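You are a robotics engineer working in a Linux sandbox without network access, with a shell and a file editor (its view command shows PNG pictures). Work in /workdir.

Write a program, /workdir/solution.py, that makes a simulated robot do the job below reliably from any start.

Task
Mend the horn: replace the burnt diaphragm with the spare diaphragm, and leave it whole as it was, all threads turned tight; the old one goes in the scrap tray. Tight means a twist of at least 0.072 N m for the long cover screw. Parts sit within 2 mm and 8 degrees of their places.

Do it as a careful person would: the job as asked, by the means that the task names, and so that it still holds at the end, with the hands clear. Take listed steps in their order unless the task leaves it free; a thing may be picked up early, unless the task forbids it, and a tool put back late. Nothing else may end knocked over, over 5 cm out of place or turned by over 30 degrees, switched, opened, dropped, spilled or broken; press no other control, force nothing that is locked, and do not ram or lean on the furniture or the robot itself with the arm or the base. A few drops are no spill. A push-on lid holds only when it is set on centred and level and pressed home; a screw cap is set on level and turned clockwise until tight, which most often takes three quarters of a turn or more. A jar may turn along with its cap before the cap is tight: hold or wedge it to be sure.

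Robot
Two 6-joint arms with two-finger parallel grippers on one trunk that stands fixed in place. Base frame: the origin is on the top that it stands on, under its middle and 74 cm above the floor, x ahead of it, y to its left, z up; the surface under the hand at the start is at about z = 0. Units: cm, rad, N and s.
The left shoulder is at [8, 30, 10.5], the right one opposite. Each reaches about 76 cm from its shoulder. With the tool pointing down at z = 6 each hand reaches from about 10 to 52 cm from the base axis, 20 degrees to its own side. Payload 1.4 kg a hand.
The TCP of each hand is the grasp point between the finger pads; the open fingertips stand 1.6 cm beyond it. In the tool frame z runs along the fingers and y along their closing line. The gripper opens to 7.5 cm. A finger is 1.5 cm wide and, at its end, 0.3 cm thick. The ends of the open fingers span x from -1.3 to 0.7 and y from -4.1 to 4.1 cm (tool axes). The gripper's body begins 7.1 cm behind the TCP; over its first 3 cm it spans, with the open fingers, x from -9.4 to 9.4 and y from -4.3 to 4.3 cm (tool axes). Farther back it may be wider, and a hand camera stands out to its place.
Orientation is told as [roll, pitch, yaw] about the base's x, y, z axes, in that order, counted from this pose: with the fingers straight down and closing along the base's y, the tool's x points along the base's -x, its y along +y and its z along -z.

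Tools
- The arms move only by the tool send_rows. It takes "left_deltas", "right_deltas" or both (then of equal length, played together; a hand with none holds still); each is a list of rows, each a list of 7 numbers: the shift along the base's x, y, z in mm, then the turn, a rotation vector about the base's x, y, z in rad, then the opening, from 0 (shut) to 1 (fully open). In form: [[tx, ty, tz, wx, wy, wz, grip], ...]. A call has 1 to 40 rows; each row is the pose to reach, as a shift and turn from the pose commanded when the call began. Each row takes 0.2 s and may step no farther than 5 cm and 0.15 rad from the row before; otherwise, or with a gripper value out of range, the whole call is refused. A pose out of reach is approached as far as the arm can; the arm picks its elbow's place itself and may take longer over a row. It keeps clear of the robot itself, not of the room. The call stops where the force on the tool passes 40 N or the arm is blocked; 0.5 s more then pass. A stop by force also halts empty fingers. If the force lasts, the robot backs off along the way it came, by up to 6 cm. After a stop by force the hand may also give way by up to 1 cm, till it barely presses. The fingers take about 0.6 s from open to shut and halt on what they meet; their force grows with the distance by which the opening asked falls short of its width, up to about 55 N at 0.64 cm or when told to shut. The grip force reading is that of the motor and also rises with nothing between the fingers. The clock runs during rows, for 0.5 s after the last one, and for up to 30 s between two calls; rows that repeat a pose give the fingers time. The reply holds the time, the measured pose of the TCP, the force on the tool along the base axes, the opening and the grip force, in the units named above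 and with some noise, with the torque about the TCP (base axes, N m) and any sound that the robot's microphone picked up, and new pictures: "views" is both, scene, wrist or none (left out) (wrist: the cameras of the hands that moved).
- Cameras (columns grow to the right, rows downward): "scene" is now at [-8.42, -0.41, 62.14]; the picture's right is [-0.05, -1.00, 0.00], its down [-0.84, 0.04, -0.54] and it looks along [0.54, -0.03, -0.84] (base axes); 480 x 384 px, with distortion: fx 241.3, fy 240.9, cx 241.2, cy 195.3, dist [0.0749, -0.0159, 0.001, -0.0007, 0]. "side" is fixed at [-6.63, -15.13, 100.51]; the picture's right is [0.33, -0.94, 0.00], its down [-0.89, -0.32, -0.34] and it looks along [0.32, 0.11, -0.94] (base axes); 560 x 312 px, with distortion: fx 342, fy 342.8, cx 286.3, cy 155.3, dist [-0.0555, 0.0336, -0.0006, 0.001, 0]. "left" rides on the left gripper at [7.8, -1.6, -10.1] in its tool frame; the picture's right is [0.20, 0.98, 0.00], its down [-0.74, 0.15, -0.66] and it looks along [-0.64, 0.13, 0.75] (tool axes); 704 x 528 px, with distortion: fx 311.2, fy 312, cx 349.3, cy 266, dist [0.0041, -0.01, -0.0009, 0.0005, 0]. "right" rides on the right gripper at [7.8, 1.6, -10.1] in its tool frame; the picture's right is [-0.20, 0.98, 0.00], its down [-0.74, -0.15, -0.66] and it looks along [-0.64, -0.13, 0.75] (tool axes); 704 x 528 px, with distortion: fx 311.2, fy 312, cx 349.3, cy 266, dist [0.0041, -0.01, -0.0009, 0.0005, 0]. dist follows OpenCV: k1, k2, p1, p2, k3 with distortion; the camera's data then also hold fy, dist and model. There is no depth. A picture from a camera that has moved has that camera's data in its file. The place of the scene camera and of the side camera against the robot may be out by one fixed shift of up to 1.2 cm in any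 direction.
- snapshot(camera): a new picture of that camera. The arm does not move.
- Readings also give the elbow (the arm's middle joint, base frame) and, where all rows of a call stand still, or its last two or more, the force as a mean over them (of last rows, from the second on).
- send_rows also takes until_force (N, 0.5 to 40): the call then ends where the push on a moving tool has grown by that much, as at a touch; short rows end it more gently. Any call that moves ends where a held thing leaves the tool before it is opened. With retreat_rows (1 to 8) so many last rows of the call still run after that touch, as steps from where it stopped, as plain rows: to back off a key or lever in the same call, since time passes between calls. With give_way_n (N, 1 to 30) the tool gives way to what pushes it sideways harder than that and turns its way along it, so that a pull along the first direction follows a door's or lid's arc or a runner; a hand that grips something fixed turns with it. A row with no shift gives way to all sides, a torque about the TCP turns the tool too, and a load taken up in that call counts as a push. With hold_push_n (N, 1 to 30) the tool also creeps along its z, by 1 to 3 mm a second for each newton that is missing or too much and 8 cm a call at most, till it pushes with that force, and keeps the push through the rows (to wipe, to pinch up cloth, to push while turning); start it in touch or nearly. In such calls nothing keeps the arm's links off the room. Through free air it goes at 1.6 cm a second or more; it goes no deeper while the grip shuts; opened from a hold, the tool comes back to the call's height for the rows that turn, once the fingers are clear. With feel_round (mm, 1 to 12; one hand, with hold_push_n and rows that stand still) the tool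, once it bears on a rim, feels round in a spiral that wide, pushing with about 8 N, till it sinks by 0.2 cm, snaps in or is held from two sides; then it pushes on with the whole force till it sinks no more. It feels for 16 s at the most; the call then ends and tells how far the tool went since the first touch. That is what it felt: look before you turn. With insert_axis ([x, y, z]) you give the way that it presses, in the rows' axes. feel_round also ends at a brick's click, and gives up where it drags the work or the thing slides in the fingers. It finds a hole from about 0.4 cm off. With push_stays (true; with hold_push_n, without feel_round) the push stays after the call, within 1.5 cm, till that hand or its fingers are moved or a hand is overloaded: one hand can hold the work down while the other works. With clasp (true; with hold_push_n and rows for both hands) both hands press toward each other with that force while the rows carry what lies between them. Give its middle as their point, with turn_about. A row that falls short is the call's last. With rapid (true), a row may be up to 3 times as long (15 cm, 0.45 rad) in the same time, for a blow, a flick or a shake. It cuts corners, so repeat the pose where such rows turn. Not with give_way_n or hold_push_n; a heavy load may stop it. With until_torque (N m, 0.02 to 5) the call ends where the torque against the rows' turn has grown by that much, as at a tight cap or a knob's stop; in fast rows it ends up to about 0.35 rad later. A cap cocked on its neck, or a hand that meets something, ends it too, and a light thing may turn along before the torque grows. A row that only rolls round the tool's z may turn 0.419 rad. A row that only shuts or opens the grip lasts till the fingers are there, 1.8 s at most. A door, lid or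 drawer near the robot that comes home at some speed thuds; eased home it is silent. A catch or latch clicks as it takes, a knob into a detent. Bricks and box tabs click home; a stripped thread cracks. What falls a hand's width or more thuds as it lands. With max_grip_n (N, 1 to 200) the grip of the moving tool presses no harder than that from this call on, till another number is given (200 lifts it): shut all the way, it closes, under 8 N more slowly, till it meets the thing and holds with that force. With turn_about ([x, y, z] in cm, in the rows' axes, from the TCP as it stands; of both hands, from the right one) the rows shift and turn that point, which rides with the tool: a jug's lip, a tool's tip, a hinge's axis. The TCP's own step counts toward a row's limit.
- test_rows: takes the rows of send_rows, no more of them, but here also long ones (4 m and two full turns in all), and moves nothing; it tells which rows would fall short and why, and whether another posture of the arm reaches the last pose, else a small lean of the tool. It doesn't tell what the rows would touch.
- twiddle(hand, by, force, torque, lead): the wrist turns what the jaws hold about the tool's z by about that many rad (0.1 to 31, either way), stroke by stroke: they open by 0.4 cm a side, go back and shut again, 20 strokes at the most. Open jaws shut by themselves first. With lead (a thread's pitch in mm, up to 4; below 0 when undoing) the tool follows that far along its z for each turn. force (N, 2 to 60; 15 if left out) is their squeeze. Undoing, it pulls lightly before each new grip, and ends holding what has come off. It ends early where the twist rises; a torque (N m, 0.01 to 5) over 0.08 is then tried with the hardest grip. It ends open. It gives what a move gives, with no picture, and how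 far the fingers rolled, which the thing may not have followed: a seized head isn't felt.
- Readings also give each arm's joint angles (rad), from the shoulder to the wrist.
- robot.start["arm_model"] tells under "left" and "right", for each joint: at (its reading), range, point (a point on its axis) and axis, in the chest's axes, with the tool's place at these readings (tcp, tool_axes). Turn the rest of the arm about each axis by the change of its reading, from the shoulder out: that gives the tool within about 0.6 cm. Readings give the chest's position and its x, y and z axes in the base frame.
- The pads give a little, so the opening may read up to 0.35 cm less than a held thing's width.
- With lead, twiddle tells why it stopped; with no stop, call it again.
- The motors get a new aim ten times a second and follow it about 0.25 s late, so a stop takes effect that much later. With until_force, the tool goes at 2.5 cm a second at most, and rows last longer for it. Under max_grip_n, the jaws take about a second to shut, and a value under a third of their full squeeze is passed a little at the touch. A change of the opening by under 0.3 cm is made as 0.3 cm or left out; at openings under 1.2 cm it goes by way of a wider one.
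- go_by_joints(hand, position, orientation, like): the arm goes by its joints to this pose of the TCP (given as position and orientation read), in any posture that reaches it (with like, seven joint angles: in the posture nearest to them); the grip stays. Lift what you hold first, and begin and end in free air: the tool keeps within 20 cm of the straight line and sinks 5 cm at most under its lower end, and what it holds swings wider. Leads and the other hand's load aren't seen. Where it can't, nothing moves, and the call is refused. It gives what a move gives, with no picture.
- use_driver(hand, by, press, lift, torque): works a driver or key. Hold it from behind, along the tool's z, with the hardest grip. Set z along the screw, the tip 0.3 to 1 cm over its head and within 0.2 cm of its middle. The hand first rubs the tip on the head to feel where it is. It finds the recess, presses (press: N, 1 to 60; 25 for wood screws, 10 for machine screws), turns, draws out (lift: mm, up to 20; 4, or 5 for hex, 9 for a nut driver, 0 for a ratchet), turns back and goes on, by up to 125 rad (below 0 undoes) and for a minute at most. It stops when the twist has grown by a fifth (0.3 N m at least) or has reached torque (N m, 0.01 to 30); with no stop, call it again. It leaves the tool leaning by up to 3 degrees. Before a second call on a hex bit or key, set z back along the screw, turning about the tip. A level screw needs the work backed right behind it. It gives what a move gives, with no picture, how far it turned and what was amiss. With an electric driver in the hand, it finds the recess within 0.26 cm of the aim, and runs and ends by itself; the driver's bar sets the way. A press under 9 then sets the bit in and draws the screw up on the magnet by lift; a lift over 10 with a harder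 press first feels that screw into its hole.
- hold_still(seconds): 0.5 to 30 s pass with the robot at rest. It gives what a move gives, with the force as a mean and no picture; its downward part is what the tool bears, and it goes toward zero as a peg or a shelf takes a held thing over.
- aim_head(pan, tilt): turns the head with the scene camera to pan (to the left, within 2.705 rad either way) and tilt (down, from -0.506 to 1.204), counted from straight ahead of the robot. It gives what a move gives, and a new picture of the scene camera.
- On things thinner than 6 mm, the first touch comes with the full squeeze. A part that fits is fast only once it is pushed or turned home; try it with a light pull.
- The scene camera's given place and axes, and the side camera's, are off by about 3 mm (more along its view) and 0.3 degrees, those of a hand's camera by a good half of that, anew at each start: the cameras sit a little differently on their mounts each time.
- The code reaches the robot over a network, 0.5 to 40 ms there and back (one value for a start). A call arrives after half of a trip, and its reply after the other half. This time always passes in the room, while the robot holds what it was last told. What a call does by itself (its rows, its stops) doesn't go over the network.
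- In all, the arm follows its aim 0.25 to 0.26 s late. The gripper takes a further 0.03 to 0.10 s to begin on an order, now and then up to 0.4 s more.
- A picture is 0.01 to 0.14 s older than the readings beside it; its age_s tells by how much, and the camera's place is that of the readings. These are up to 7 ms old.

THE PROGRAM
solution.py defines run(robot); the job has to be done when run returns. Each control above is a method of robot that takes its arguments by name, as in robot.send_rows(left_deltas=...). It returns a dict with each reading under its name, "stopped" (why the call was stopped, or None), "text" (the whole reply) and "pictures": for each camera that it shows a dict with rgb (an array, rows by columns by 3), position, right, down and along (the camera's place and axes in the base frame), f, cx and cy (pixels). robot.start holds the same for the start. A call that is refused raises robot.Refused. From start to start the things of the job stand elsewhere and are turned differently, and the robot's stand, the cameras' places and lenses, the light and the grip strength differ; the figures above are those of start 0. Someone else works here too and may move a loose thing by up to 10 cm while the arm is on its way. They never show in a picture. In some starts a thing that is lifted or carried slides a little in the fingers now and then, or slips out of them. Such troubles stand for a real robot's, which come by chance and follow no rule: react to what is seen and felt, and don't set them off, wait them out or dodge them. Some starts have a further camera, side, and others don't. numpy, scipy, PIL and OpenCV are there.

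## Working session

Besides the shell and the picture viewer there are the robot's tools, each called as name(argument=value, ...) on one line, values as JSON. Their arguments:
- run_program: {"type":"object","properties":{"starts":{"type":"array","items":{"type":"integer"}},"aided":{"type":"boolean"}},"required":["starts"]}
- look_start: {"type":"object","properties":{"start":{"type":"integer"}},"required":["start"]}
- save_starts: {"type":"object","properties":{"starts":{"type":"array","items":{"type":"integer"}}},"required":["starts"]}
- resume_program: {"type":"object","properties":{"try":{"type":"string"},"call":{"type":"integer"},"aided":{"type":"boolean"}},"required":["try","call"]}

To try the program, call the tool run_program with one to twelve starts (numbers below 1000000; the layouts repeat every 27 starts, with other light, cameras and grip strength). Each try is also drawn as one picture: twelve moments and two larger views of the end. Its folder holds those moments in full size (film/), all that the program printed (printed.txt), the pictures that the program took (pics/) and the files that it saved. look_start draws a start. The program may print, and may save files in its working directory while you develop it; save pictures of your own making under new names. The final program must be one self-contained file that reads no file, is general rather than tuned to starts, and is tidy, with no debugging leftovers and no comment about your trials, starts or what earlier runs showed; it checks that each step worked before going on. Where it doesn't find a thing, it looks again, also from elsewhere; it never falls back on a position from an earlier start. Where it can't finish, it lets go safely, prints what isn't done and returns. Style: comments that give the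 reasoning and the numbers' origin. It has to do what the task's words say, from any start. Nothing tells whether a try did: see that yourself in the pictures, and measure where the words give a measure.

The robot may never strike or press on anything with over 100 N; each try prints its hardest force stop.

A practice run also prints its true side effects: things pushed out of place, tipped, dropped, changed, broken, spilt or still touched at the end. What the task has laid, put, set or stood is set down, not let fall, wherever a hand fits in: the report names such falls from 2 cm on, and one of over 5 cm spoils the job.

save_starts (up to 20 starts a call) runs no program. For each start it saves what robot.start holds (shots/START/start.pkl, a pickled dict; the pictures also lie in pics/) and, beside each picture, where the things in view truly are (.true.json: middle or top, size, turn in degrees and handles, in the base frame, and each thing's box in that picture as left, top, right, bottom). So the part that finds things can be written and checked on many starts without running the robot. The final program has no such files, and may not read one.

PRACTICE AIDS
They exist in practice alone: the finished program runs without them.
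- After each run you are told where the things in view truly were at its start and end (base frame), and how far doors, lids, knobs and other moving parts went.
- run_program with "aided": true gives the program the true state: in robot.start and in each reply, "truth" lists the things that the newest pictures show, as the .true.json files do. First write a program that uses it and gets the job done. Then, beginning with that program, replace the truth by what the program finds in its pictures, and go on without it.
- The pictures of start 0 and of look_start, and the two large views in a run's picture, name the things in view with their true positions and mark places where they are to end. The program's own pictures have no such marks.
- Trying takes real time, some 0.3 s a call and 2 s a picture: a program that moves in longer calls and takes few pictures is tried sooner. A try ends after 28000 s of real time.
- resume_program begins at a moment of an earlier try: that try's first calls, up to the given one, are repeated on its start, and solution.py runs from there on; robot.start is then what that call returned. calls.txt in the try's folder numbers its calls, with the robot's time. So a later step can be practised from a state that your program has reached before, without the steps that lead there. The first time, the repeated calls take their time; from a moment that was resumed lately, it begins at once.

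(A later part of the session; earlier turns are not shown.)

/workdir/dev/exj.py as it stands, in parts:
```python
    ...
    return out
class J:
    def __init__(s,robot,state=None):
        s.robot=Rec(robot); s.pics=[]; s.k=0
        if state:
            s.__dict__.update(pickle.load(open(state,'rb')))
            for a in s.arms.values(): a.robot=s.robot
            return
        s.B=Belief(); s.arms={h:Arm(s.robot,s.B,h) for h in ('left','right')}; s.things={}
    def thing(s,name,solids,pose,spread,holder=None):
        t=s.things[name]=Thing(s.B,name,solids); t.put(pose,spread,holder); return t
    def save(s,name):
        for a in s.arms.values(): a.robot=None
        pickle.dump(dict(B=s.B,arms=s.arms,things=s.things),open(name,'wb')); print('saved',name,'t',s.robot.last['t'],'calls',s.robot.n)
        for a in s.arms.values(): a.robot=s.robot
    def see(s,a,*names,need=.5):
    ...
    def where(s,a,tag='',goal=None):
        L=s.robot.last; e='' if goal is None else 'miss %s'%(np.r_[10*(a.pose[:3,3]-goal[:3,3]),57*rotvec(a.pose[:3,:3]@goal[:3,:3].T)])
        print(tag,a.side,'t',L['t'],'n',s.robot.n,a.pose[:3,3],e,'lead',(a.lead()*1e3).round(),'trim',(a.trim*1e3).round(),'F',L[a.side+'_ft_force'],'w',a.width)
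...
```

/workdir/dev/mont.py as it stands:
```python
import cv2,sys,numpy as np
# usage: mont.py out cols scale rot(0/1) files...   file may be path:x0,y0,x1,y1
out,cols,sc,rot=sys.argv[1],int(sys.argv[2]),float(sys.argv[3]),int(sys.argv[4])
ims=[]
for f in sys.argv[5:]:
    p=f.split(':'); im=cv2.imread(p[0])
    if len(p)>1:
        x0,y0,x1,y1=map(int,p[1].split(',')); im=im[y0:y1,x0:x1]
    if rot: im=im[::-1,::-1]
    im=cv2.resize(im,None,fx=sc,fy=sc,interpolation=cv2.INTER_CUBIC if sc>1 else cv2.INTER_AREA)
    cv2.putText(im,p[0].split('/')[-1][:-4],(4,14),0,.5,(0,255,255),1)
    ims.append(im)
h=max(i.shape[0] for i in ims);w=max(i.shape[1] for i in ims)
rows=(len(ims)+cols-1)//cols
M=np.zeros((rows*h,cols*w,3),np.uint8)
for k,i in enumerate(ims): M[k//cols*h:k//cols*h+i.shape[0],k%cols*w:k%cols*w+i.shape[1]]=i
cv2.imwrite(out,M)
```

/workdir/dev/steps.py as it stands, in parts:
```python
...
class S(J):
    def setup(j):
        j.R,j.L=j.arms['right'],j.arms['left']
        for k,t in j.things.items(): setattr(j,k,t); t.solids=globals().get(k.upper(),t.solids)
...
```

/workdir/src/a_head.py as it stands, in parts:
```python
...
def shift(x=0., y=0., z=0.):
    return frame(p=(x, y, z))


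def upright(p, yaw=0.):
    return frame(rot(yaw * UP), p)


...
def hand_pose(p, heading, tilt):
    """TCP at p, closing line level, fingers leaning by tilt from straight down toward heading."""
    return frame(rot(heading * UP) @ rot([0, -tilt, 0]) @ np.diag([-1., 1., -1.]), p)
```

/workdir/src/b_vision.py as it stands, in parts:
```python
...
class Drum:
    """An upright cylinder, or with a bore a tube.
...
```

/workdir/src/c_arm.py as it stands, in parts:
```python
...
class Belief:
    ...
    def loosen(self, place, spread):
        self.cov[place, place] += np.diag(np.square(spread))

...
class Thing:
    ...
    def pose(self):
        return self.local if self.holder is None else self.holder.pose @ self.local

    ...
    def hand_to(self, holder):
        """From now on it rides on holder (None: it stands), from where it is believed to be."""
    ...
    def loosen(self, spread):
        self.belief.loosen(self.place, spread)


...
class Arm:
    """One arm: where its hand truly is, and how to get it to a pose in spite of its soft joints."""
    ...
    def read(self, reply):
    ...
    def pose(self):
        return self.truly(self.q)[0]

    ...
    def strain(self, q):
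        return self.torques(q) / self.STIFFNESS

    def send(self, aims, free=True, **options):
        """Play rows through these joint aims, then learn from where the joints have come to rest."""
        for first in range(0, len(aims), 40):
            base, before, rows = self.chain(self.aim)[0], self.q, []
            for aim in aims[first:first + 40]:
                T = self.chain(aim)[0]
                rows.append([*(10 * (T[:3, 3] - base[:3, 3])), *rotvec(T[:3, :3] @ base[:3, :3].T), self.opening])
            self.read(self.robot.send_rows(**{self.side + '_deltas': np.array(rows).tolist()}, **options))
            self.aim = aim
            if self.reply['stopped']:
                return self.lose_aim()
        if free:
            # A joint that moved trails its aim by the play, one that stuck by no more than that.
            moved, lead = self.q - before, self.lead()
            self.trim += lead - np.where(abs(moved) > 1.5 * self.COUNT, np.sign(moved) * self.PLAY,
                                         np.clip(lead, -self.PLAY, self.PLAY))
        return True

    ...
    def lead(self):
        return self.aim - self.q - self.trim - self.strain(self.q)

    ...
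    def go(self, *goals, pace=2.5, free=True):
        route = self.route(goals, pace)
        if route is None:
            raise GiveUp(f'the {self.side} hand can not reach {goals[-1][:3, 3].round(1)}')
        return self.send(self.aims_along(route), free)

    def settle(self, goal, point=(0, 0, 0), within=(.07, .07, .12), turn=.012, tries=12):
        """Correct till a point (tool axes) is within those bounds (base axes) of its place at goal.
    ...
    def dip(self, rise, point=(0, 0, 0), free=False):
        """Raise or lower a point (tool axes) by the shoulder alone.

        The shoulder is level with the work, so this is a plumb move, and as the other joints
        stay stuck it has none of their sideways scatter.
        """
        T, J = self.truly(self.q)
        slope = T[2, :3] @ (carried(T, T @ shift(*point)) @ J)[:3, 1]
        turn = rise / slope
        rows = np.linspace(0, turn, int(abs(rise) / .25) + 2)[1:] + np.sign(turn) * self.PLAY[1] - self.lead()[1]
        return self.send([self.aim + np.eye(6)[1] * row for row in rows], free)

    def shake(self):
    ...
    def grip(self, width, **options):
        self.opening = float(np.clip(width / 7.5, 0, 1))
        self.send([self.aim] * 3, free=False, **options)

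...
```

```bash
cd /workdir && cut -c1-210 runs/016_start0/printed.txt | head -46; tail -1 runs/016_start0/calls.txt
```

```text
 see 0 left horn share 0.97 n 206 step [-1.14  0.01 -0.6   0.04  0.11 -0.04] sd [1.   0.73 0.72 0.17 0.18 0.19]
 see 0 left cover share 0.67 n 70 step [ 0.05 -0.06  0.02 -0.02 -0.   -0.02] sd [0.32 0.4  0.34 0.19 0.18 0.28]
 see 0 left driver share 0.85 n 84 step [-0.55 -0.74 -0.67 -0.03  0.02 -0.04] sd [1.   1.17 1.35 0.24 0.31 0.32]
 see 1 left horn share 0.97 n 199 step [-1.18 -0.48 -0.03  0.09  0.15 -0.22] sd [2.34 2.13 2.04 0.34 0.29 0.41]
 see 1 left cover share 0.42 n 47 step [-0.   -0.14 -0.21 -0.01 -0.    0.  ] sd [0.42 0.39 0.37 0.2  0.19 0.3 ]
 see 1 left driver share 0.95 n 90 step [-0.91 -1.51  0.16 -0.08  0.09 -0.15] sd [0.63 0.91 0.49 0.23 0.22 0.31]
True
over t 100.8 TIP [35.68 -6.42 11.19] [0.11 0.29] true ([35.8, -6.6, 11.2], 4034.4) screw [([35.8, -6.4, 9.0], -90.0)] F [-0.2, -0.8, -4.1] [0.0, -0.02, 0.01] []
dip t 102.3 TIP [35.85 -6.31 10.65] [0.66 0.79] true ([35.9, -6.5, 10.6], 4034.4) screw [([35.8, -6.4, 9.0], -90.0)] F [0.3, -0.4, -2.5] [-0.03, 0.03, 0.03] []
off [ 0.15  0.13 10.65]
3 t 103.3 TIP [35.72 -6.45 10.54] [1.07 0.93] true ([35.7, -6.5, 10.5], 4034.4) screw [([35.8, -6.4, 9.0], -90.0)] F [1.8, 1.0, -1.2] [0.1, -0.07, 0.0] []
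6 t 104.2 TIP [35.65 -6.28 10.41] [1.26 0.91] true ([35.7, -6.5, 10.5], 4034.4) screw [([35.8, -6.4, 9.0], -90.0)] F [0.9, 1.4, 2.4] [0.12, -0.07, -0.01] []
8 t 105.2 TIP [35.68 -6.32 10.35] [1.36 0.93] true ([35.7, -6.5, 10.5], 4034.4) screw [([35.8, -6.5, 9.0], -90.0)] F [1.0, 1.7, 3.4] [0.13, -0.07, 0.02] []
10 t 106.1 TIP [35.75 -6.35 10.22] [1.43 0.94] true ([35.7, -6.5, 10.4], 4130.1) screw [([35.7, -6.5, 9.0], -66.0)] F [1.0, 1.9, 8.4] [-0.09, 0.09, -0.01] []
12 t 107.1 TIP [35.75 -6.34 10.27] [1.37 0.89] true ([35.7, -6.5, 10.5], 4621.5) screw [([35.7, -6.5, 9.1], 66.0)] F [0.7, 1.3, 11.0] [-0.14, 0.27, -0.07] []
14 t 108.1 TIP [35.65 -6.32 10.33] [1.41 0.86] true ([35.8, -6.5, 10.7], 5298.5) screw [([35.7, -6.5, 9.3], 23.0)] F [-0.7, 1.0, 12.6] [-0.12, 0.33, -0.03] []
14 t 109.0 TIP [35.68 -6.38 10.46] [1.24 0.75] true ([35.8, -6.5, 10.8], 6066.0) screw [([35.7, -6.5, 9.4], 69.0)] F [-1.9, -0.2, 9.3] [-0.03, 0.07, -0.07] []
14 t 110.0 TIP [35.69 -6.37 10.46] [1.21 0.76] true ([35.8, -6.5, 10.8], 6698.1) screw [([35.8, -6.5, 9.4], -19.0)] F [-0.5, 0.5, 9.9] [0.0, 0.07, -0.01] []
14 t 111.0 TIP [35.69 -6.37 10.46] [1.21 0.76] true ([35.8, -6.5, 10.8], 7303.3) screw [([35.8, -6.5, 9.4], -133.0)] F [-1.4, 0.4, 9.4] [-0.02, 0.08, -0.02] []
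14 t 111.9 TIP [35.69 -6.37 10.46] [1.21 0.76] true ([35.8, -6.5, 10.8], 7900.6) screw [([35.8, -6.5, 9.4], 104.0)] F [-1.7, 0.2, 9.7] [0.01, 0.15, -0.04] []
eased t 113.1 TIP [35.7  -6.28 10.82] [0.47 0.37] true ([35.8, -6.5, 10.8], 8206.5) screw [([35.8, -6.5, 9.4], 50.0)] F [0.5, 0.6, -0.2] [-0.07, 0.21, 0.01] []
up t 114.4 TIP [35.76 -6.4  11.99] [-1.05 -0.71] true ([35.8, -6.5, 11.9], 8206.5) screw [([35.8, -6.5, 9.4], 53.0)] F [3.6, 2.4, 1.0] [0.02, -0.04, -0.03] []
aside t 115.6 TIP [35.23 -5.77 11.95] [-1.08 -0.58] true ([35.3, -5.9, 11.9], 8206.5) screw [([35.8, -6.5, 9.4], 53.0)] F [0.3, -0.4, -2.3] [0.01, 0.0, 0.08] []
 see 2 left horn share 0.98 n 209 step [ 1.64  1.34  0.34 -0.07  0.11  0.25] sd [0.71 0.78 1.04 0.19 0.16 0.2 ]
 see 2 left cover share 0.51 n 60 step [ 0.18  0.13 -0.22 -0.04  0.05  0.06] sd [0.35 0.35 0.34 0.19 0.18 0.29]
 see 2 left driver share 0.87 n 80 step [ 1.05  2.19 -1.6  -0.13  0.45  0.4 ] sd [0.7  1.14 1.11 0.21 0.24 0.31]
 see 3 left horn share 0.98 n 207 step [-0.76 -0.5  -1.11  0.07 -0.06 -0.09] sd [2.29 1.79 1.91 0.3  0.36 0.35]
 see 3 left cover share 0.78 n 91 step [-0.08 -0.12 -0.06  0.02 -0.02 -0.02] sd [0.34 0.44 0.39 0.21 0.19 0.28]
 see 3 left driver share 0.89 n 76 step [ 0.03  0.28  0.43 -0.05  0.01  0.02] sd [0.56 0.84 0.5  0.21 0.2  0.29]
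True
over t 126.3 TIP [41.87 -9.94 11.36] [-0.18 -0.04] true ([41.9, -10.0, 11.4], 8206.5) screw [([41.9, -10.0, 9.0], -90.0)] F [2.3, 1.3, -0.8] [0.01, -0.04, 0.01] []
dip t 127.9 TIP [41.76 -9.87 10.4 ] [1.   0.48] true ([41.9, -9.9, 10.5], 8206.5) screw [([41.9, -10.0, 9.0], -90.0)] F [1.1, 0.6, -1.6] [-0.02, -0.05, 0.01] []
off [-0.06  0.12 10.41]
3 t 128.8 TIP [41.78 -9.86 10.34] [0.99 0.47] true ([41.9, -10.0, 10.5], 8206.5) screw [([41.9, -10.0, 9.0], -90.0)] F [-0.7, -0.3, -1.3] [0.0, -0.1, 0.0] []
6 t 129.8 TIP [41.74 -9.78 10.31] [0.98 0.56] true ([41.9, -10.0, 10.5], 8206.5) screw [([41.9, -10.0, 9.0], -90.0)] F [1.9, 1.1, 5.0] [-0.04, 0.15, 0.05] []
8 t 130.8 TIP [41.79 -9.76 10.21] [1.03 0.55] true ([41.9, -10.0, 10.4], 8280.0) screw [([41.9, -10.0, 9.0], -66.0)] F [1.5, 0.3, 5.9] [-0.02, 0.12, -0.01] []
10 t 131.7 TIP [41.81 -9.77 10.23] [1.01 0.51] true ([41.9, -10.0, 10.5], 8608.5) screw [([41.9, -10.0, 9.1], -97.0)] F [1.0, -0.6, 7.2] [-0.17, 0.1, -0.03] []
12 t 132.7 TIP [41.8  -9.83 10.32] [0.97 0.46] true ([41.9, -10.0, 10.6], 9084.3) screw [([41.9, -10.0, 9.2], 19.0)] F [1.0, 0.5, 10.3] [-0.1, 0.19, -0.05] []
14 t 133.6 TIP [41.71 -9.74 10.37] [1.03 0.42] true ([41.9, -10.0, 10.7], 9733.7) screw [([41.9, -10.0, 9.3], -52.0)] F [-0.3, -0.3, 11.2] [-0.13, 0.21, -0.04] []
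14 t 134.6 TIP [41.71 -9.79 10.43] [0.94 0.44] true ([41.9, -10.0, 10.8], 10434.0) screw [([41.9, -10.0, 9.4], -74.0)] F [-1.2, -0.6, 10.8] [-0.06, 0.14, -0.01] []
14 t 135.6 TIP [41.71 -9.78 10.43] [0.93 0.44] true ([41.9, -10.0, 10.8], 11060.1) screw [([41.9, -10.0, 9.4], -168.0)] F [-1.4, -0.9, 8.4] [-0.07, 0.15, -0.01] []
14 t 136.5 TIP [41.71 -9.79 10.43] [0.94 0.44] true ([41.9, -10.0, 10.8], 11691.2) screw [([41.9, -10.0, 9.4], 103.0)] F [-0.8, 0.6, 9.2] [-0.02, 0.18, -0.04] []
14 t 137.5 TIP [41.71 -9.78 10.43] [0.93 0.44] true ([41.9, -10.0, 10.8], 12335.8) screw [([41.9, -10.0, 9.4], 28.0)] F [-0.5, 0.2, 8.9] [-0.07, 0.11, 0.01] []
eased t 138.6 TIP [41.81 -9.79 10.69] [0.46 0.2 ] true ([42.0, -10.0, 10.8], 12652.0) screw [([41.9, -10.0, 9.4], -9.0)] F [-0.9, -0.9, -4.8] [0.04, -0.07, -0.01] []
up t 140.2 TIP [41.82 -9.77 11.96] [-1.17 -0.63] true ([41.9, -9.9, 12.0], 12652.0) screw [([41.9, -10.0, 9.4], -9.0)] F [3.2, 1.3, -0.5] [0.0, -0.02, 0.01] []
aside t 141.3 TIP [42.81 -9.64 12.05] [-1.45 -0.88] true ([42.8, -9.6, 12.2], 12652.0) screw [([41.9, -10.0, 9.4], -9.0)] F [-4.9, -2.0, -9.3] [0.08, -0.06, -0.05] []
180 151.3 s snapshot
```

```bash
cd /workdir && cat >> dev/steps.py <<'EOF'
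    def pinch(j,p,heading,tilt): return hand_pose(p,heading,tilt)@shift(z=-1.2)
    def tr(j,*names):
        for t in j.robot.last.get('truth',[]):
            if any(n in t['name'] for n in names): print('   T',t['name'],t.get('centre'),t.get('yaw'),t.get('tilt'),t.get('foot_top_z'),t.get('size'))
EOF
cat > solution.py <<'EOF'
import sys; sys.path.insert(0,'/workdir/dev')
from steps import *
def run(robot):
    j=S(robot,'/workdir/runs/016_start0/s6.pkl'); j.setup(); R,L=j.R,j.L; horn,cover=j.horn,j.cover
    H=horn.pose[:3,3]
    L.grip(5.4)
    G=j.pinch(H+[0,0,11.25],-.9,.6)
    L.go(shift(z=2)@G); j.see(L,'horn','cover'); L.go(G,pace=.7); print(L.settle(G,(0,0,1.2))); j.where(L,'at',G); j.see(L,'horn','cover')
    L.grip(0,max_grip_n=20); j.where(L,'gripped'); cover.hand_to(L); cover.loosen([.1,.1,.05,.02,.02,.05]); j.see(L,'cover'); j.tr('cover','horn')
    G=L.pose
    for z in (.6,1.5,3,5):
        L.go(shift(z=z)@G,pace=.6); j.where(L,'lift',shift(z=z)@G); j.see(L,'cover'); j.tr('cover','horn','ring','burnt')
    P=upright(H+[-12,29,0],.8)@inv(cover.local)
    L.go(shift(z=14)@P,shift(z=2.5)@P); j.see(L,'cover'); j.tr('cover')
    for z in (1.,.3,-.3): L.go(shift(z=z)@P,pace=.4,free=z>.5); j.where(L,'down',P); j.see(L,'cover'); j.tr('cover')
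    L.grip(5.4); cover.hand_to(None); L.go(shift(z=3)@L.pose,pace=1); j.see(L,'cover'); j.tr('cover'); L.grip(7.5)
    L.go(shift(z=14)@L.pose)
    for az,r,z,t in ((-1.5,4,13,.6),(-1.,0,13,.45),(-.5,3,12,.6),(-.15,2,13,.6)):
        L.go(hand_pose(H+[-r*np.cos(az),-r*np.sin(az),z],az,t)); j.see(L,'horn'); j.tr('horn','ring','burnt')
    j.save('s7.pkl')
EOF
```

```text
(no output)
```

resume_program(try="runs/016_start0", call=180, aided=true)

```text
start 0: the program ran to its end; ended at 186 s after 37 calls; force stops 0; side effects: hn drivers power is still touched; picture: runs/017_start0/film.png
truly, at the start (base frame, cm): spare diaphragm middle [18.2, -11.6, 0.8], turned 173.0 degrees; blue driver cover middle [38.2, -10.0, 9.8], turned -90.0 degrees; scrap top [38.8, 18.0, 0.4], turned -90.0 degrees; way bar (green end pushed in: it drives in; red: o middle [43.6, -42.7, 10.8], slid to -0.5 (shut -0.5, open 0.5); electric cross screwdriver middle [43.6, -43.1, 15.9], turned -13.0 degrees; electric cross screwdriver shaft middle [43.5, -43.2, 5.5], turned to 0.1 degrees (shut 0.0, open 360.0); scrap tray middle [38.8, 18.0, 1.5], turned -90.0 degrees; pink packing pad middle [28.3, -28.0, 0.4], turned -90.0 degrees; tool block middle [47.6, -44.2, 3.5], turned -13.0 degrees; cross screwdriver middle [51.6, -45.1, 10.1], turned -13.0 degrees; spirit bottle middle [23.3, -38.0, 4.1], turned -91.0 degrees; speaker horn middle [37.8, -10.0, 4.2], turned -90.0 degrees; leaflet middle [58.5, -14.1, 13.3], turned -89.0 degrees; screw block middle [26.8, 6.0, 1.3], turned -90.0 degrees
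truly, at the end (base frame, cm): spare diaphragm middle [18.2, -11.6, 0.8], turned 173.0 degrees; clamping ring middle [37.8, -9.9, 9.5], turned -90.0 degrees; blue driver cover middle [26.8, 18.9, 2.0], turned -44.0 degrees; burnt diaphragm middle [37.8, -9.9, 8.6], turned -90.0 degrees; scrap top [38.8, 18.0, 0.4], turned -90.0 degrees; electric cross screwdriver middle [28.9, -33.9, 29.8], turned 0.0 degrees; way bar (green end pushed in: it drives in; red: o middle [28.9, -33.3, 24.7], slid to -0.5 (shut -0.5, open 0.5); speaker horn middle [37.8, -10.0, 4.2], turned -90.0 degrees; electric cross screwdriver shaft middle [28.9, -33.8, 19.4], turned to 12652.0 degrees (shut 0.0, open 360.0); screw block middle [26.8, 6.0, 1.3], turned -90.0 degrees; leaflet middle [58.5, -14.1, 13.3], turned -89.0 degrees; pink packing pad middle [28.3, -28.0, 0.4], turned -90.0 degrees; spirit bottle middle [23.3, -38.0, 4.1], turned -91.0 degrees; cross screwdriver middle [51.5, -45.1, 10.1], turned -13.0 degrees; scrap tray middle [38.8, 18.0, 1.5], turned -90.0 degrees; tool block middle [47.5, -44.2, 3.5], turned -13.0 degrees
truly, parts that move: way bar (green end pushed in: it drives in; red: o slides from -5 (shut) to 5 (open) mm: -5 at the start, -5 to -5 on the way, -5 at the end; electric cross screwdriver shaft turns from 0 (shut) to 360 (open) degrees: 0.1 at the start, 0.1 to 12652 on the way, 12652 at the end
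 cover screw [22.6, 19.5, 1.9] 91.0 2 [0.2, 3.7] [0.9, 0.9, 3.4]
   T long cover screw [27.7, 14.6, 2.1] -17.0 2 [0.4, 3.8] [0.9, 0.9, 3.4]
down left t 170.7 n 23 [25.28 19.02  4.16] miss [ 1.5  -0.27 -2.1   0.23 -0.42  0.08] lead [ -7.   8.  14.  -4. -13.   5.] trim [  7.  -1. -11. -13.  14.   1.] F [-0.5, 0.3, 0.4] w 3.92
 see 10 left cover share 0.72 n 68 step [0.02 0.   0.03 0.01 0.01 0.02] sd [0.24 0.25 0.23 0.21 0.2  0.18]
   T blue driver cover [26.7, 18.9, 2.1] -44.0 1 [0.0, 4.2] [8.6, 8.7, 4.0]
   T long cover screw [29.4, 21.5, 1.7] 55.0 3 [0.0, 3.4] [0.9, 0.9, 3.4]
   T long cover screw [22.6, 19.6, 1.7] 91.0 0 [0.0, 3.4] [0.9, 0.9, 3.4]
   T long cover screw [27.7, 14.6, 1.7] -17.0 1 [0.0, 3.4] [0.9, 0.9, 3.4]
 see 11 left cover share 0.27 n 28 step [0.32 0.53 0.03 0.04 0.03 0.03] sd [0.27 0.7  0.57 0.23 0.19 0.17]
   T blue driver cover [26.8, 18.9, 2.0] -44.0 0 [0.0, 4.0] [8.6, 8.7, 4.0]
   T long cover screw [29.4, 21.5, 1.7] 55.0 0 [0.0, 3.4] [0.9, 0.9, 3.4]
   T long cover screw [22.6, 19.6, 1.7] 91.0 0 [0.0, 3.4] [0.9, 0.9, 3.4]
   T long cover screw [27.7, 14.6, 1.7] -17.0 0 [0.0, 3.4] [0.9, 0.9, 3.4]
 see 12 left horn share 0.93 n 161 step [-2.17 -1.23 -1.15  0.    0.17 -0.34] sd [2.67 2.47 3.99 0.48 0.51 0.35]
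   T clamping ring [37.8, -9.9, 9.5] -90.0 0 [9.0, 9.9] [5.4, 5.4, 0.9]
   T burnt diaphragm [37.8, -9.9, 8.6] -90.0 0 [7.8, 9.4] [7.0, 5.4, 1.6]
   T speaker horn [37.8, -10.0, 4.2] -90.0 0 [0.0, 8.3] [16.0, 12.0, 8.3]
 see 13 left horn share 0.87 n 103 step [ 1.57  1.13  1.07 -0.08 -0.12  0.24] sd [1.14 1.2  1.48 0.27 0.25 0.29]
   T clamping ring [37.8, -9.9, 9.5] -90.0 0 [9.0, 9.9] [5.4, 5.4, 0.9]
   T burnt diaphragm [37.8, -9.9, 8.6] -90.0 0 [7.8, 9.4] [7.0, 5.4, 1.6]
   T speaker horn [37.8, -10.0, 4.2] -90.0 0 [0.0, 8.3] [16.0, 12.0, 8.3]
 see 14 left horn share 1.00 n 184 step [-0.16  0.78  0.83  0.09  0.03 -0.06] sd [1.11 1.38 1.71 0.29 0.24 0.25]
   T clamping ring [37.8, -9.9, 9.5] -90.0 0 [9.0, 9.9] [5.4, 5.4, 0.9]
   T burnt diaphragm [37.8, -9.9, 8.6] -90.0 0 [7.8, 9.4] [7.0, 5.4, 1.6]
   T speaker horn [37.8, -10.0, 4.2] -90.0 0 [0.0, 8.3] [16.0, 12.0, 8.3]
 see 15 left horn share 0.98 n 151 step [-0.53  0.96 -0.92  0.21  0.21 -0.13] sd [0.84 1.09 1.16 0.25 0.2  0.22]
   T clamping ring [37.8, -9.9, 9.5] -90.0 0 [9.0, 9.9] [5.4, 5.4, 0.9]
   T burnt diaphragm [37.8, -9.9, 8.6] -90.0 0 [7.8, 9.4] [7.0, 5.4, 1.6]
   T speaker horn [37.8, -10.0, 4.2] -90.0 0 [0.0, 8.3] [16.0, 12.0, 8.3]
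saved s7.pkl t 185.6 calls 37
```

```bash
cd /workdir && cut -c1-200 runs/017_start0/printed.txt | head -64; tail -1 runs/017_start0/calls.txt; P=runs/017_start0/pics; L=($(ls $P/*left.png | tail -16)); python3 dev/mont.py v/a.png 3 1.25 180 ${L[2]}:100,0,600,440 ${L[6]}:100,0,600,440 ${L[12]}:100,0,600,440 ${L[13]}:100,0,600,440 ${L[14]}:100,0,600,440 ${L[15]}:100,0,600,440
```

```text
 see 0 left horn share 0.99 n 78 step [-0.81 -1.06  0.44 -0.11 -0.05 -0.07] sd [0.6  0.62 0.93 0.18 0.17 0.21]
 see 0 left cover share 0.31 n 33 step [-0.19 -0.01 -0.19 -0.   -0.01 -0.08] sd [0.32 0.33 0.34 0.18 0.17 0.28]
True
at left t 155.6 n 5 [37.31 -9.49 12.23] miss [ 0.27 -0.38 -0.08  0.05  0.12  0.1 ] lead [  4. -11.  11.  -7.   3.   5.] trim [ 1. -4.  1.  2.  4.  1.] F [3.7, -4.6, 2.5] w 5.4
 see 1 left horn share 0.98 n 125 step [-0.03 -0.31  0.47 -0.08 -0.03 -0.07] sd [0.47 0.53 0.59 0.16 0.15 0.19]
 see 1 left cover share 0.18 n 17 step [-0.13  0.05 -0.17  0.02 -0.01 -0.03] sd [0.29 0.31 0.31 0.18 0.17 0.26]
gripped left t 157.9 n 7 [37.31 -9.46 12.15]  lead [ 3. -8.  4. -1. -0.  2.] trim [ 1. -4.  1.  2.  4.  1.] F [-1.6, 2.8, 0.3] w 3.92
 see 2 left cover share 0.24 n 16 step [-0.08  0.31 -0.45  0.31  0.06  0.09] sd [1.05 1.05 0.61 1.15 1.15 2.86]
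   T blue driver cover [38.2, -10.0, 9.8] -90.0 0 [7.8, 11.8] [8.6, 8.7, 4.0]
   T long cover screw [41.9, -10.0, 9.4] -9.0 0 [7.7, 11.1] [0.9, 0.9, 3.4]
   T long cover screw [35.8, -6.5, 9.4] 53.0 0 [7.7, 11.1] [0.9, 0.9, 3.4]
   T long cover screw [35.8, -13.6, 9.4] -75.0 0 [7.7, 11.1] [0.9, 0.9, 3.4]
   T speaker horn [37.8, -10.0, 4.2] -90.0 0 [0.0, 8.3] [16.0, 12.0, 8.3]
lift left t 158.7 n 9 [37.17 -9.37 12.41] miss [-1.36  0.93 -3.39  0.44  0.14 -0.03] lead [  1.  11. -11.   7.   4.   3.] trim [  1.  -4. -10.   5.  -4.   1.] F [-2.6, 4.3, -3.4] w 3.92
 see 3 left cover share 0.31 n 29 step [-0.45  0.48 -0.39  0.28 -0.03  0.79] sd [1.05 1.05 0.61 1.15 1.15 2.86]
   T blue driver cover [38.1, -9.9, 10.1] -90.0 0 [8.1, 12.1] [8.6, 8.7, 4.0]
   T long cover screw [41.8, -9.9, 9.4] 9.0 4 [7.7, 11.2] [0.9, 0.9, 3.4]
   T long cover screw [35.7, -6.3, 9.4] 50.0 5 [7.7, 11.2] [0.9, 0.9, 3.4]
   T long cover screw [35.6, -13.5, 9.4] -66.0 5 [7.7, 11.2] [0.9, 0.9, 3.4]
   T speaker horn [37.8, -10.0, 4.2] -90.0 0 [0.0, 8.3] [16.0, 12.0, 8.3]
lift left t 160.0 n 11 [37.14 -9.3  13.62] miss [-1.7   1.57 -0.3   0.52  0.48 -0.01] lead [ -4.  11. -11.   7.  -4.   1.] trim [  1.  -7.  -2. -12.  -3.   1.] F [-1.0, 1.1, -1.2] w 3.92
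 see 4 left cover share 0.47 n 44 step [-0.32  0.5  -0.38  0.09 -0.14  0.43] sd [1.05 1.05 0.61 1.15 1.15 2.86]
   T blue driver cover [38.0, -9.8, 11.2] -90.0 1 [9.2, 13.3] [8.6, 8.7, 4.0]
   T long cover screw [41.8, -9.9, 10.4] 10.0 1 [8.7, 12.1] [0.9, 0.9, 3.4]
   T long cover screw [35.6, -6.4, 10.5] 45.0 1 [8.8, 12.2] [0.9, 0.9, 3.4]
   T long cover screw [35.7, -13.5, 10.4] -63.0 1 [8.7, 12.1] [0.9, 0.9, 3.4]
   T burnt diaphragm [37.8, -9.9, 8.6] -90.0 0 [7.8, 9.4] [7.0, 5.4, 1.6]
   T speaker horn [37.8, -10.0, 4.2] -90.0 0 [0.0, 8.3] [16.0, 12.0, 8.3]
lift left t 161.2 n 13 [37.4  -9.32 15.12] miss [ 0.85  1.41 -0.24  0.03  0.19  0.03] lead [ -4.  11. -11.   7.  -4.  -5.] trim [  6.  -7.  -2. -15.   0.   2.] F [-0.2, -0.5, -0.9] w 3.92
 see 5 left cover share 0.68 n 63 step [-0.41  0.61 -0.33  0.2   0.19  0.28] sd [1.05 1.05 0.61 1.15 1.15 2.86]
   T clamping ring [37.8, -9.9, 9.5] -90.0 0 [9.0, 9.9] [5.4, 5.4, 0.9]
   T blue driver cover [38.1, -10.0, 12.7] -90.0 0 [10.7, 14.7] [8.6, 8.7, 4.0]
   T long cover screw [41.9, -10.0, 11.9] 9.0 0 [10.2, 13.6] [0.9, 0.9, 3.4]
   T long cover screw [35.7, -6.5, 11.9] 45.0 0 [10.2, 13.6] [0.9, 0.9, 3.4]
   T long cover screw [35.7, -13.6, 11.9] -63.0 0 [10.2, 13.6] [0.9, 0.9, 3.4]
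   T burnt diaphragm [37.8, -9.9, 8.6] -90.0 0 [7.8, 9.4] [7.0, 5.4, 1.6]
   T speaker horn [37.8, -10.0, 4.2] -90.0 0 [0.0, 8.3] [16.0, 12.0, 8.3]
lift left t 162.7 n 15 [37.24 -9.6  17.09] miss [-0.68 -1.38 -0.61  0.07  0.13 -0.14] lead [  4.  11. -11.   7.   4.   5.] trim [  4. -13.   6. -19.   1.   2.] F [-3.3, 5.0, -5.2] w 3.92
 see 6 left cover share 0.64 n 60 step [-0.03 -0.04 -0.07 -0.08 -0.04  0.02] sd [0.35 0.38 0.33 0.42 0.37 0.31]
   T clamping ring [37.8, -9.9, 9.5] -90.0 0 [9.0, 9.9] [5.4, 5.4, 0.9]
   T blue driver cover [38.2, -10.1, 14.7] -90.0 0 [12.7, 16.7] [8.6, 8.7, 4.0]
   T long cover screw [41.9, -10.2, 13.9] 9.0 0 [12.2, 15.6] [0.9, 0.9, 3.4]
   T long cover screw [35.8, -6.6, 13.9] 45.0 0 [12.2, 15.6] [0.9, 0.9, 3.4]
   T long cover screw [35.8, -13.7, 13.9] -63.0 0 [12.2, 15.6] [0.9, 0.9, 3.4]
   T burnt diaphragm [37.8, -9.9, 8.6] -90.0 0 [7.8, 9.4] [7.0, 5.4, 1.6]
   T speaker horn [37.8, -10.0, 4.2] -90.0 0 [0.0, 8.3] [16.0, 12.0, 8.3]
 see 7 left cover share 0.97 n 91 step [ 0.03 -0.07 -0.02 -0.08 -0.05 -0.  ] sd [0.3  0.33 0.28 0.31 0.29 0.25]
   T blue driver cover [26.3, 18.9, 4.7] -44.0 1 [2.6, 6.8] [8.6, 8.7, 4.0]
   T long cover screw [29.0, 21.6, 3.9] 55.0 1 [2.2, 5.6] [0.9, 0.9, 3.4]
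   T long cover screw [22.2, 19.6, 3.8] 91.0 1 [2.1, 5.5] [0.9, 0.9, 3.4]
   T long cover screw [27.3, 14.7, 4.0] -17.0 1 [2.3, 5.7] [0.9, 0.9, 3.4]
down left t 168.3 n 19 [24.87 19.01  4.71] miss [-2.6  -0.41  3.44  0.5   1.17 -0.2 ] lead [ 4. 11. 11. -7.  4.  5.] trim [  7.  -1. -11. -13.  14.   1.] F [0.5, 1.1, 1.0] w 3.92
 see 8 left cover share 0.71 n 67 step [ 0.05 -0.01 -0.04 -0.02 -0.04  0.  ] sd [0.26 0.28 0.25 0.25 0.23 0.2 ]
   T blue driver cover [26.3, 18.9, 2.6] -44.0 0 [0.6, 4.7] [8.6, 8.7, 4.0]
   T long cover screw [29.0, 21.5, 1.8] 55.0 0 [0.1, 3.5] [0.9, 0.9, 3.4]
   T long cover screw [22.1, 19.6, 1.8] 91.0 0 [0.1, 3.6] [0.9, 0.9, 3.4]
   T long cover screw [27.2, 14.6, 1.9] -17.0 0 [0.1, 3.6] [0.9, 0.9, 3.4]
down left t 169.5 n 21 [25.33 19.12  4.93] miss [ 1.96  0.7   5.61  0.12 -0.64  0.27] lead [-3. -7. 16. -8. -5. -4.] trim [  7.  -1. -11. -13.  14.   1.] F [1.5, -2.7, 0.4] w 3.92
 see 9 left cover share 0.80 n 75 step [-0.01 -0.   -0.05 -0.03 -0.03  0.01] sd [0.25 0.26 0.24 0.23 0.21 0.19]
   T blue driver cover [26.8, 18.9, 2.9] -44.0 2 [0.7, 5.0] [8.6, 8.7, 4.0]
   T long cover screw [29.4, 21.5, 2.1] 55.0 2 [0.4, 3.8] [0.9, 0.9, 3.4]
   T long cover screw [22.6, 19.5, 1.9] 91.0 2 [0.2, 3.7] [0.9, 0.9, 3.4]
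   T long cover screw [27.7, 14.6, 2.1] -17.0 2 [0.4, 3.8] [0.9, 0.9, 3.4]
down left t 170.7 n 23 [25.28 19.02  4.16] miss [ 1.5  -0.27 -2.1   0.23 -0.42  0.08] lead [ -7.   8.  14.  -4. -13.   5.] trim [  7.  -1. -11. -13.  14.   1.] F [-0.5, 0.3, 0.4] w 3.92
217 185.6 s snapshot
```

View /workdir/v/a.png

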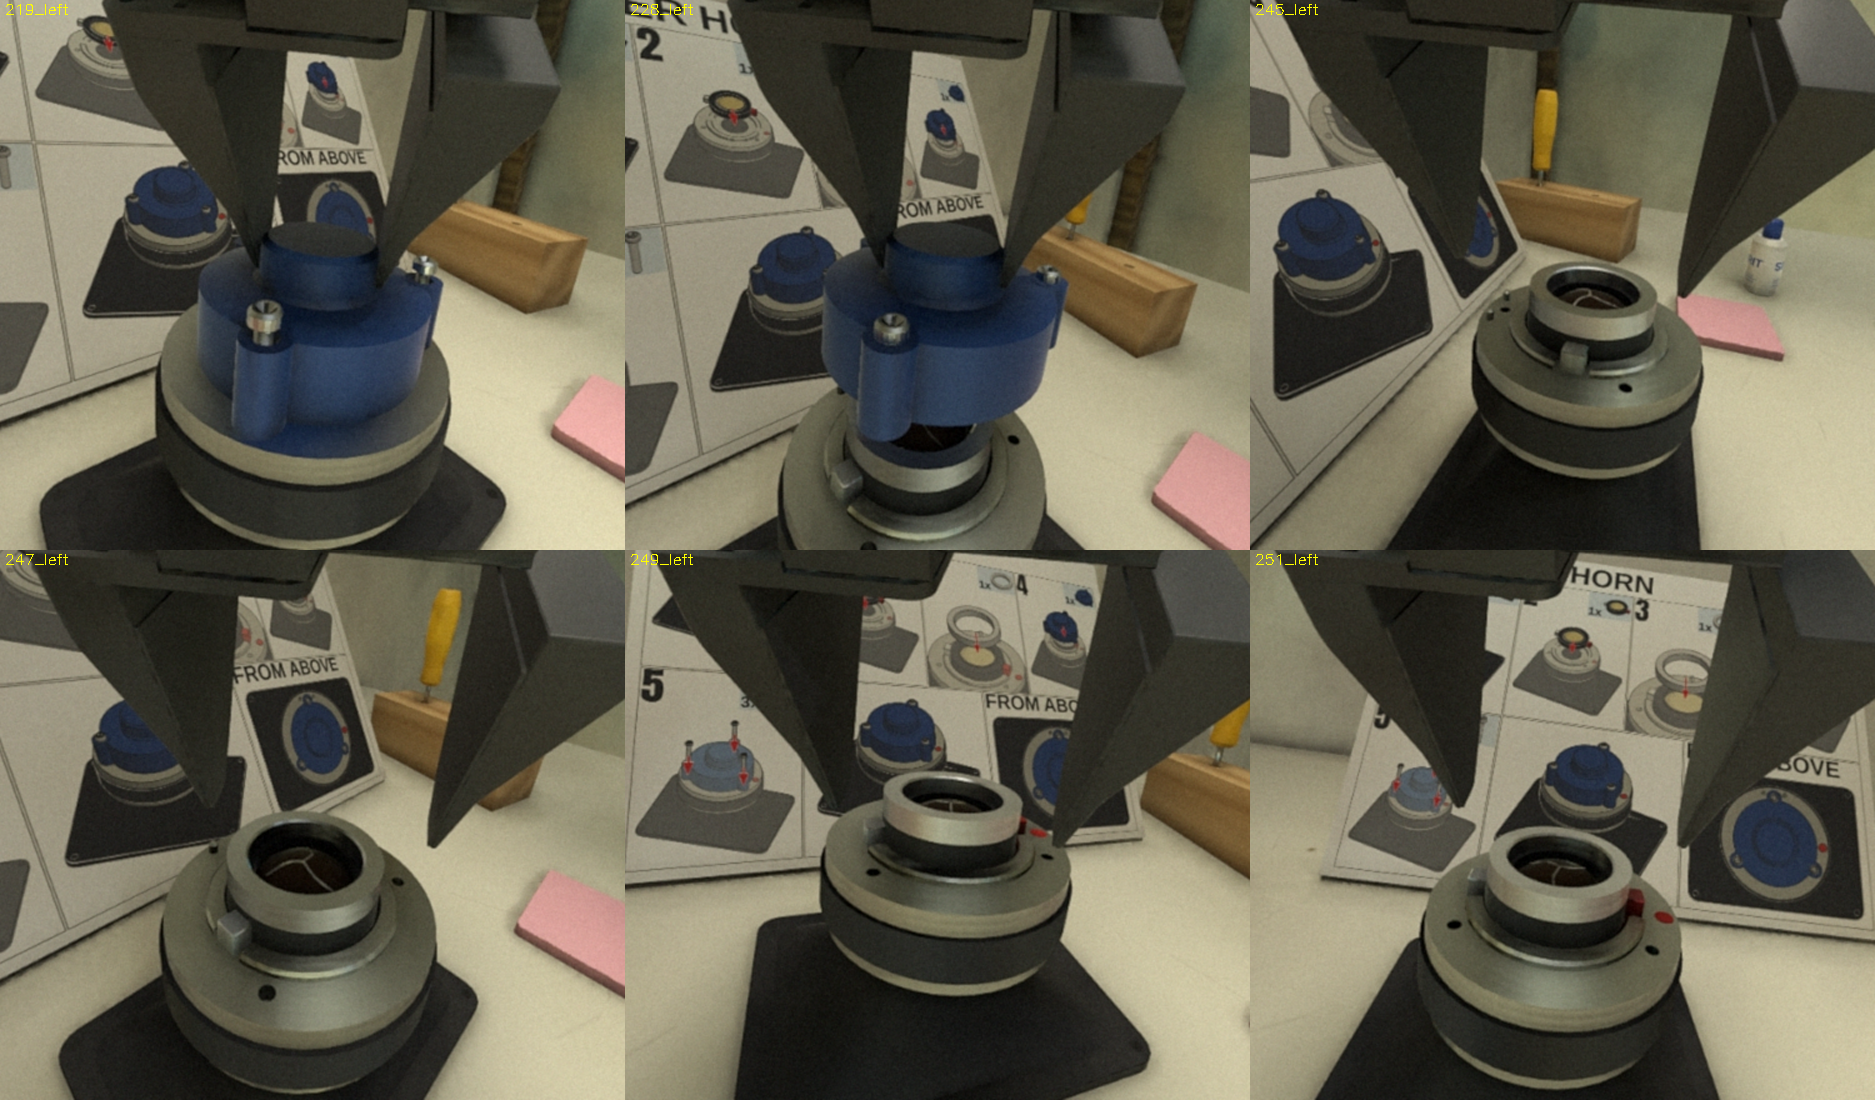

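```bash
cd /workdir && cat >> src/d_models.py <<'EOF'
RING = [Drum('white', 2.7, (0, .9), bore=2.1, edges='tbsi', step=.2)]
DIAPHRAGM = [Drum('grey', 2.7, (0, 1.2), bore=1.8, step=.2), Drum('grey', 2., (1.2, 1.6), bore=1.8, edges='t', step=.2),
             Box('red', .5, (-3.5, -2.6), (.3, 1.2), step=.12), Box('steel', .5, (2.6, 3.5), (.3, 1.2), step=.12)]
BURNT = SPARE = DIAPHRAGM
EOF
python3 - <<'EOF'
s=open('/workdir/src/c_arm.py').read()
s=s.replace('''            self.trim += lead - np.where(abs(moved) > 1.5 * self.COUNT, np.sign(moved) * self.PLAY,
                                         np.clip(lead, -self.PLAY, self.PLAY))''','''            self.trim += np.where(abs(moved) > 1.5 * self.COUNT, .5 * (lead - np.sign(moved) * self.PLAY),
                                  lead - np.clip(lead, -self.PLAY, self.PLAY))''')
s=s.replace('''        rows = np.linspace(0, turn, int(abs(rise) / .25) + 2)[1:] + np.sign(turn) * self.PLAY[1] - self.lead()[1]
        return self.send([self.aim + np.eye(6)[1] * row for row in rows], free)''','''        rows = np.linspace(0, turn, int(abs(rise) / .25) + 2)[1:] + np.sign(turn) * self.PLAY[1]
        slack = self.aim - np.clip(self.lead(), -self.PLAY, self.PLAY)
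        return self.send([slack + np.eye(6)[1] * row for row in rows], free)''')
open('/workdir/src/c_arm.py','w').write(s)
s=open('/workdir/dev/exj.py').read()
s=s.replace('''class J:''','''_send=Arm.send
def _logged(self,aims,free=True,**o):
    q0,a0=self.q.copy(),self.aim.copy(); r=_send(self,aims,free,**o)
    with open('sends.jsonl','a') as f: f.write(json.dumps(dict(side=self.side,free=free,q0=q0.tolist(),a0=a0.tolist(),aims=np.array(aims).tolist(),q=self.q.tolist(),strain=self.strain(self.q).tolist(),trim=self.trim.tolist(),t=self.reply['t'],F=self.reply[self.side+'_ft_force'],w=self.width))+'\\n')
    return r
Arm.send=_logged
class J:''')
open('/workdir/dev/exj.py','w').write(s)
EOF
cat > solution.py <<'EOF'
import sys; sys.path.insert(0,'/workdir/dev')
from steps import *
def run(robot):
    j=S(robot,'/workdir/runs/017_start0/s7.pkl'); j.setup(); R,L=j.R,j.L; horn,cover=j.horn,j.cover
    H=horn.pose[:3,3]; print(L.points,L.axes,L.limits); L.trim*=0; P=(0,0,1.2)
    burnt=j.thing('burnt',DIAPHRAGM,horn.pose@shift(z=7.8),[.1,.1,.01,.002,.002,.03],horn)
    ring=j.thing('ring',RING,horn.pose@shift(z=9.),[.1,.1,.01,.002,.002,.001],horn)
    G=j.pinch(H+[0,.1,10.15],-1.1,.6)
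    L.go(shift(z=1.5)@G); j.see(L,'horn'); print(L.settle(shift(z=1.5)@G,P)); L.dip(-1.5,P); j.where(L,'at',G); j.see(L,'horn')
    L.grip(0,max_grip_n=15); j.where(L,'gripped'); ring.hand_to(L); ring.loosen([.1,.1,.05,.02,.02,.0]); j.tr('ring','burnt','horn')
    L.dip(1.5,P); j.where(L,'up'); j.see(L,'horn','ring',need=2); j.tr('ring','burnt','horn')
    L.go(shift(z=2.5)@L.pose); j.see(L,'horn','ring',need=2); j.tr('ring','burnt','horn')
    D=upright(H+[-2,14.5,0],.5)@inv(ring.local)
    L.go(shift(z=13)@D,shift(z=1.2)@D); j.see(L,'ring',need=2); j.tr('ring')
    L.dip(-ring.pose[2,3]-.3,P); j.where(L,'down',D); j.see(L,'ring',need=2); j.tr('ring')
    L.grip(7.5); ring.hand_to(None); L.dip(2,P); j.see(L,'ring',need=2); j.tr('ring')
    L.go(shift(z=11)@L.pose)
    for az,r,z,t in ((-1.5,3,12.5,.6),(-1.,0,13,.45),(-.15,2,13,.6)):
        L.go(hand_pose(H+[-r*np.cos(az),-r*np.sin(az),z],az,t)); j.see(L,'horn')
    G=j.pinch(H+[0,.1,9.25],-1.2,.6)
    L.go(shift(z=2)@G); j.see(L,'horn'); print(L.settle(shift(z=2)@G,P)); L.dip(-2,P); j.where(L,'at',G); j.see(L,'horn')
    L.grip(0,max_grip_n=15); j.where(L,'gripped'); burnt.hand_to(L); burnt.loosen([.1,.1,.05,.02,.02,.03]); j.tr('ring','burnt','horn')
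    L.dip(1.5,P); j.where(L,'up'); j.see(L,'horn','burnt',need=2); j.tr('ring','burnt','horn')
    L.go(shift(z=2.5)@L.pose); j.see(L,'horn','burnt',need=2); j.tr('ring','burnt','horn')
    D=upright(H+[1,28,.4],.8)@inv(burnt.local)
    L.go(shift(z=13)@D,shift(z=1.2)@D); j.see(L,'burnt',need=2); j.tr('burnt')
    L.dip(-burnt.pose[2,3]+.1,P); j.where(L,'down',D); j.see(L,'burnt',need=2); j.tr('burnt')
    L.grip(7); burnt.hand_to(None); L.go(shift(z=5)@L.pose); j.see(L,'burnt',need=2); j.tr('burnt'); L.grip(7.5)
    L.go(shift(z=7)@L.pose)
    for az,r,z,t in ((-1.5,3,11.5,.6),(-1.,0,12,.45),(-.6,0,10.5,.5),(-.15,2,12,.6)):
        L.go(hand_pose(H+[-r*np.cos(az),-r*np.sin(az),z],az,t)); j.see(L,'horn')
    j.save('s8.pkl')
    s=np.array([18.2,-11.6,0]); spare=j.thing('spare',DIAPHRAGM,upright(s,np.radians(173+90)),[.3,.3,.01,.002,.002,.03])
    L.go(hand_pose(s+[0,0,13],-1.2,.3))
    for az,r,z,t in ((-2.2,1,5,.3),(-1.7,1,4,.6),(-1.2,0,4,.1),(-1.,0,3,.6),(-.5,1,5,.3)):
        L.go(hand_pose(s+[-r*np.cos(az),-r*np.sin(az),z],az,t)); j.see(L,'spare',need=2)
    j.save('s9.pkl')
EOF
```

```text
(no output)
```

resume_program(try="runs/017_start0", call=217, aided=true)

```text
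start 0: the program crashed; ended at 238 s after 41 calls; force stops 0; side effects: hn horn is still touched; hn drivers power is still touched; picture: runs/018_start0/film.png
truly, at the start (base frame, cm): spare diaphragm middle [18.2, -11.6, 0.8], turned 173.0 degrees; blue driver cover middle [38.2, -10.0, 9.8], turned -90.0 degrees; scrap top [38.8, 18.0, 0.4], turned -90.0 degrees; way bar (green end pushed in: it drives in; red: o middle [43.6, -42.7, 10.8], slid to -0.5 (shut -0.5, open 0.5); electric cross screwdriver middle [43.6, -43.1, 15.9], turned -13.0 degrees; electric cross screwdriver shaft middle [43.5, -43.2, 5.5], turned to 0.1 degrees (shut 0.0, open 360.0); scrap tray middle [38.8, 18.0, 1.5], turned -90.0 degrees; pink packing pad middle [28.3, -28.0, 0.4], turned -90.0 degrees; tool block middle [47.6, -44.2, 3.5], turned -13.0 degrees; cross screwdriver middle [51.6, -45.1, 10.1], turned -13.0 degrees; spirit bottle middle [23.3, -38.0, 4.1], turned -91.0 degrees; speaker horn middle [37.8, -10.0, 4.2], turned -90.0 degrees; leaflet middle [58.5, -14.1, 13.3], turned -89.0 degrees; screw block middle [26.8, 6.0, 1.3], turned -90.0 degrees
truly, at the end (base frame, cm): spare diaphragm middle [18.2, -11.6, 0.8], turned 173.0 degrees; clamping ring middle [35.8, 4.6, 0.5], turned -62.0 degrees; blue driver cover middle [26.8, 18.9, 2.0], turned -44.0 degrees; burnt diaphragm middle [37.4, -10.4, 8.6], turned -88.0 degrees; scrap top [38.8, 18.0, 0.4], turned -90.0 degrees; electric cross screwdriver middle [28.2, -33.7, 29.1], turned 0.0 degrees; way bar (green end pushed in: it drives in; red: o middle [28.0, -33.2, 24.1], slid to -0.5 (shut -0.5, open 0.5); speaker horn middle [37.4, -10.5, 4.2], turned -88.0 degrees; electric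 cross screwdriver shaft middle [27.8, -33.6, 18.8], turned to 12652.0 degrees (shut 0.0, open 360.0); screw block middle [26.8, 6.0, 1.3], turned -90.0 degrees; leaflet middle [58.5, -14.1, 13.3], turned -89.0 degrees; scrap tray middle [38.8, 18.0, 1.5], turned -90.0 degrees; spirit bottle middle [23.3, -38.0, 4.1], turned -91.0 degrees; pink packing pad middle [28.3, -28.0, 0.4], turned -90.0 degrees; cross screwdriver middle [51.5, -45.1, 10.1], turned -13.0 degrees; tool block middle [47.5, -44.2, 3.5], turned -13.0 degrees
truly, parts that move: way bar (green end pushed in: it drives in; red: o slides from -5 (shut) to 5 (open) mm: -5 at the start, -5 to -5 on the way, -5 at the end; electric cross screwdriver shaft turns from 0 (shut) to 360 (open) degrees: 0.1 at the start, 0.1 to 12652 on the way, 12652 at the end
0.0, 4.2] -90.0 0 [0.0, 8.3] [16.0, 12.0, 8.3]
 see 13 left horn share 0.98 n 159 step [-0.39 -0.33  0.74  0.01  0.05 -0.12] sd [0.45 0.52 0.68 0.17 0.15 0.16]
 see 13 left burnt share 0.32 n 36 step [-1.04 -0.48 -0.24  1.14  1.01 -1.13] sd [1.44 1.44 0.6  1.16 1.15 2.42]
   T burnt diaphragm [37.8, -9.9, 8.6] -90.0 0 [7.8, 9.4] [7.0, 5.4, 1.6]
   T speaker horn [37.8, -10.0, 4.2] -90.0 0 [0.0, 8.3] [16.0, 12.0, 8.3]
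STOPPED send_rows stopped in row 4 (left hand): the held thing left the tool; the commanded pose is now the measured one
 see 14 left burnt share 0.06 n 4 step [ 0.67 -0.47  0.17  0.12  0.29  0.32] sd [1.44 1.44 0.6  1.16 1.15 2.42]
   T burnt diaphragm [37.6, -9.3, 8.6] -88.0 0 [7.8, 9.4] [7.0, 5.4, 1.6]
down left t 236.1 n 38 [37.23 -3.07  7.92] miss [  -8.87 -213.23   55.77    2.85    7.32  -34.75] lead [ -4. 111.  55. -54.   5.  -1.] trim [  0.  -2. -17.  14.  -5.  -2.] F [-2.4, 4.7, 21.4] w 0.0
 see 15 left burnt share 0.09 n 6 step [-0.16 -0.39  0.07  0.17 -0.05  0.34] sd [1.44 1.44 0.6  1.16 1.15 2.42]
   T burnt diaphragm [37.6, -9.3, 8.6] -88.0 0 [7.8, 9.4] [7.0, 5.4, 1.6]
Traceback (most recent call last):
  File "solution.py", line 28, in run
    L.grip(7); burnt.hand_to(None); L.go(shift(z=5)@L.pose); j.see(L,'burnt',need=2); j.tr('burnt'); L.grip(7.5)
                                    ~~~~^^^^^^^^^^^^^^^^^^^
  File "/workdir/src/c_arm.py", line 238, in go
    return self.send(self.aims_along(route), free)
           ~~~~~~~~~^^^^^^^^^^^^^^^^^^^^^^^^^^^^^^
  File "/workdir/dev/exj.py", line 21, in _logged
    q0,a0=self.q.copy(),self.aim.copy(); r=_send(self,aims,free,**o)
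                                           ~~~~~^^^^^^^^^^^^^^^^^^^^
  File "/workdir/src/c_arm.py", line 193, in send
    self.read(self.robot.send_rows(**{self.side + '_deltas': np.array(rows).tolist()}, **options))
              ~~~~~~~~~~~~~~~~~~~~^^^^^^^^^^^^^^^^^^^^^^^^^^^^^^^^^^^^^^^^^^^^^^^^^^^^^^^^^^^^^^^
  File "/workdir/dev/exj.py", line 9, in g
    o=f(**kw); s.last={**s.last,**o}; s.n+=1
Refused: row 1 steps farther than a row can; nothing moved
```

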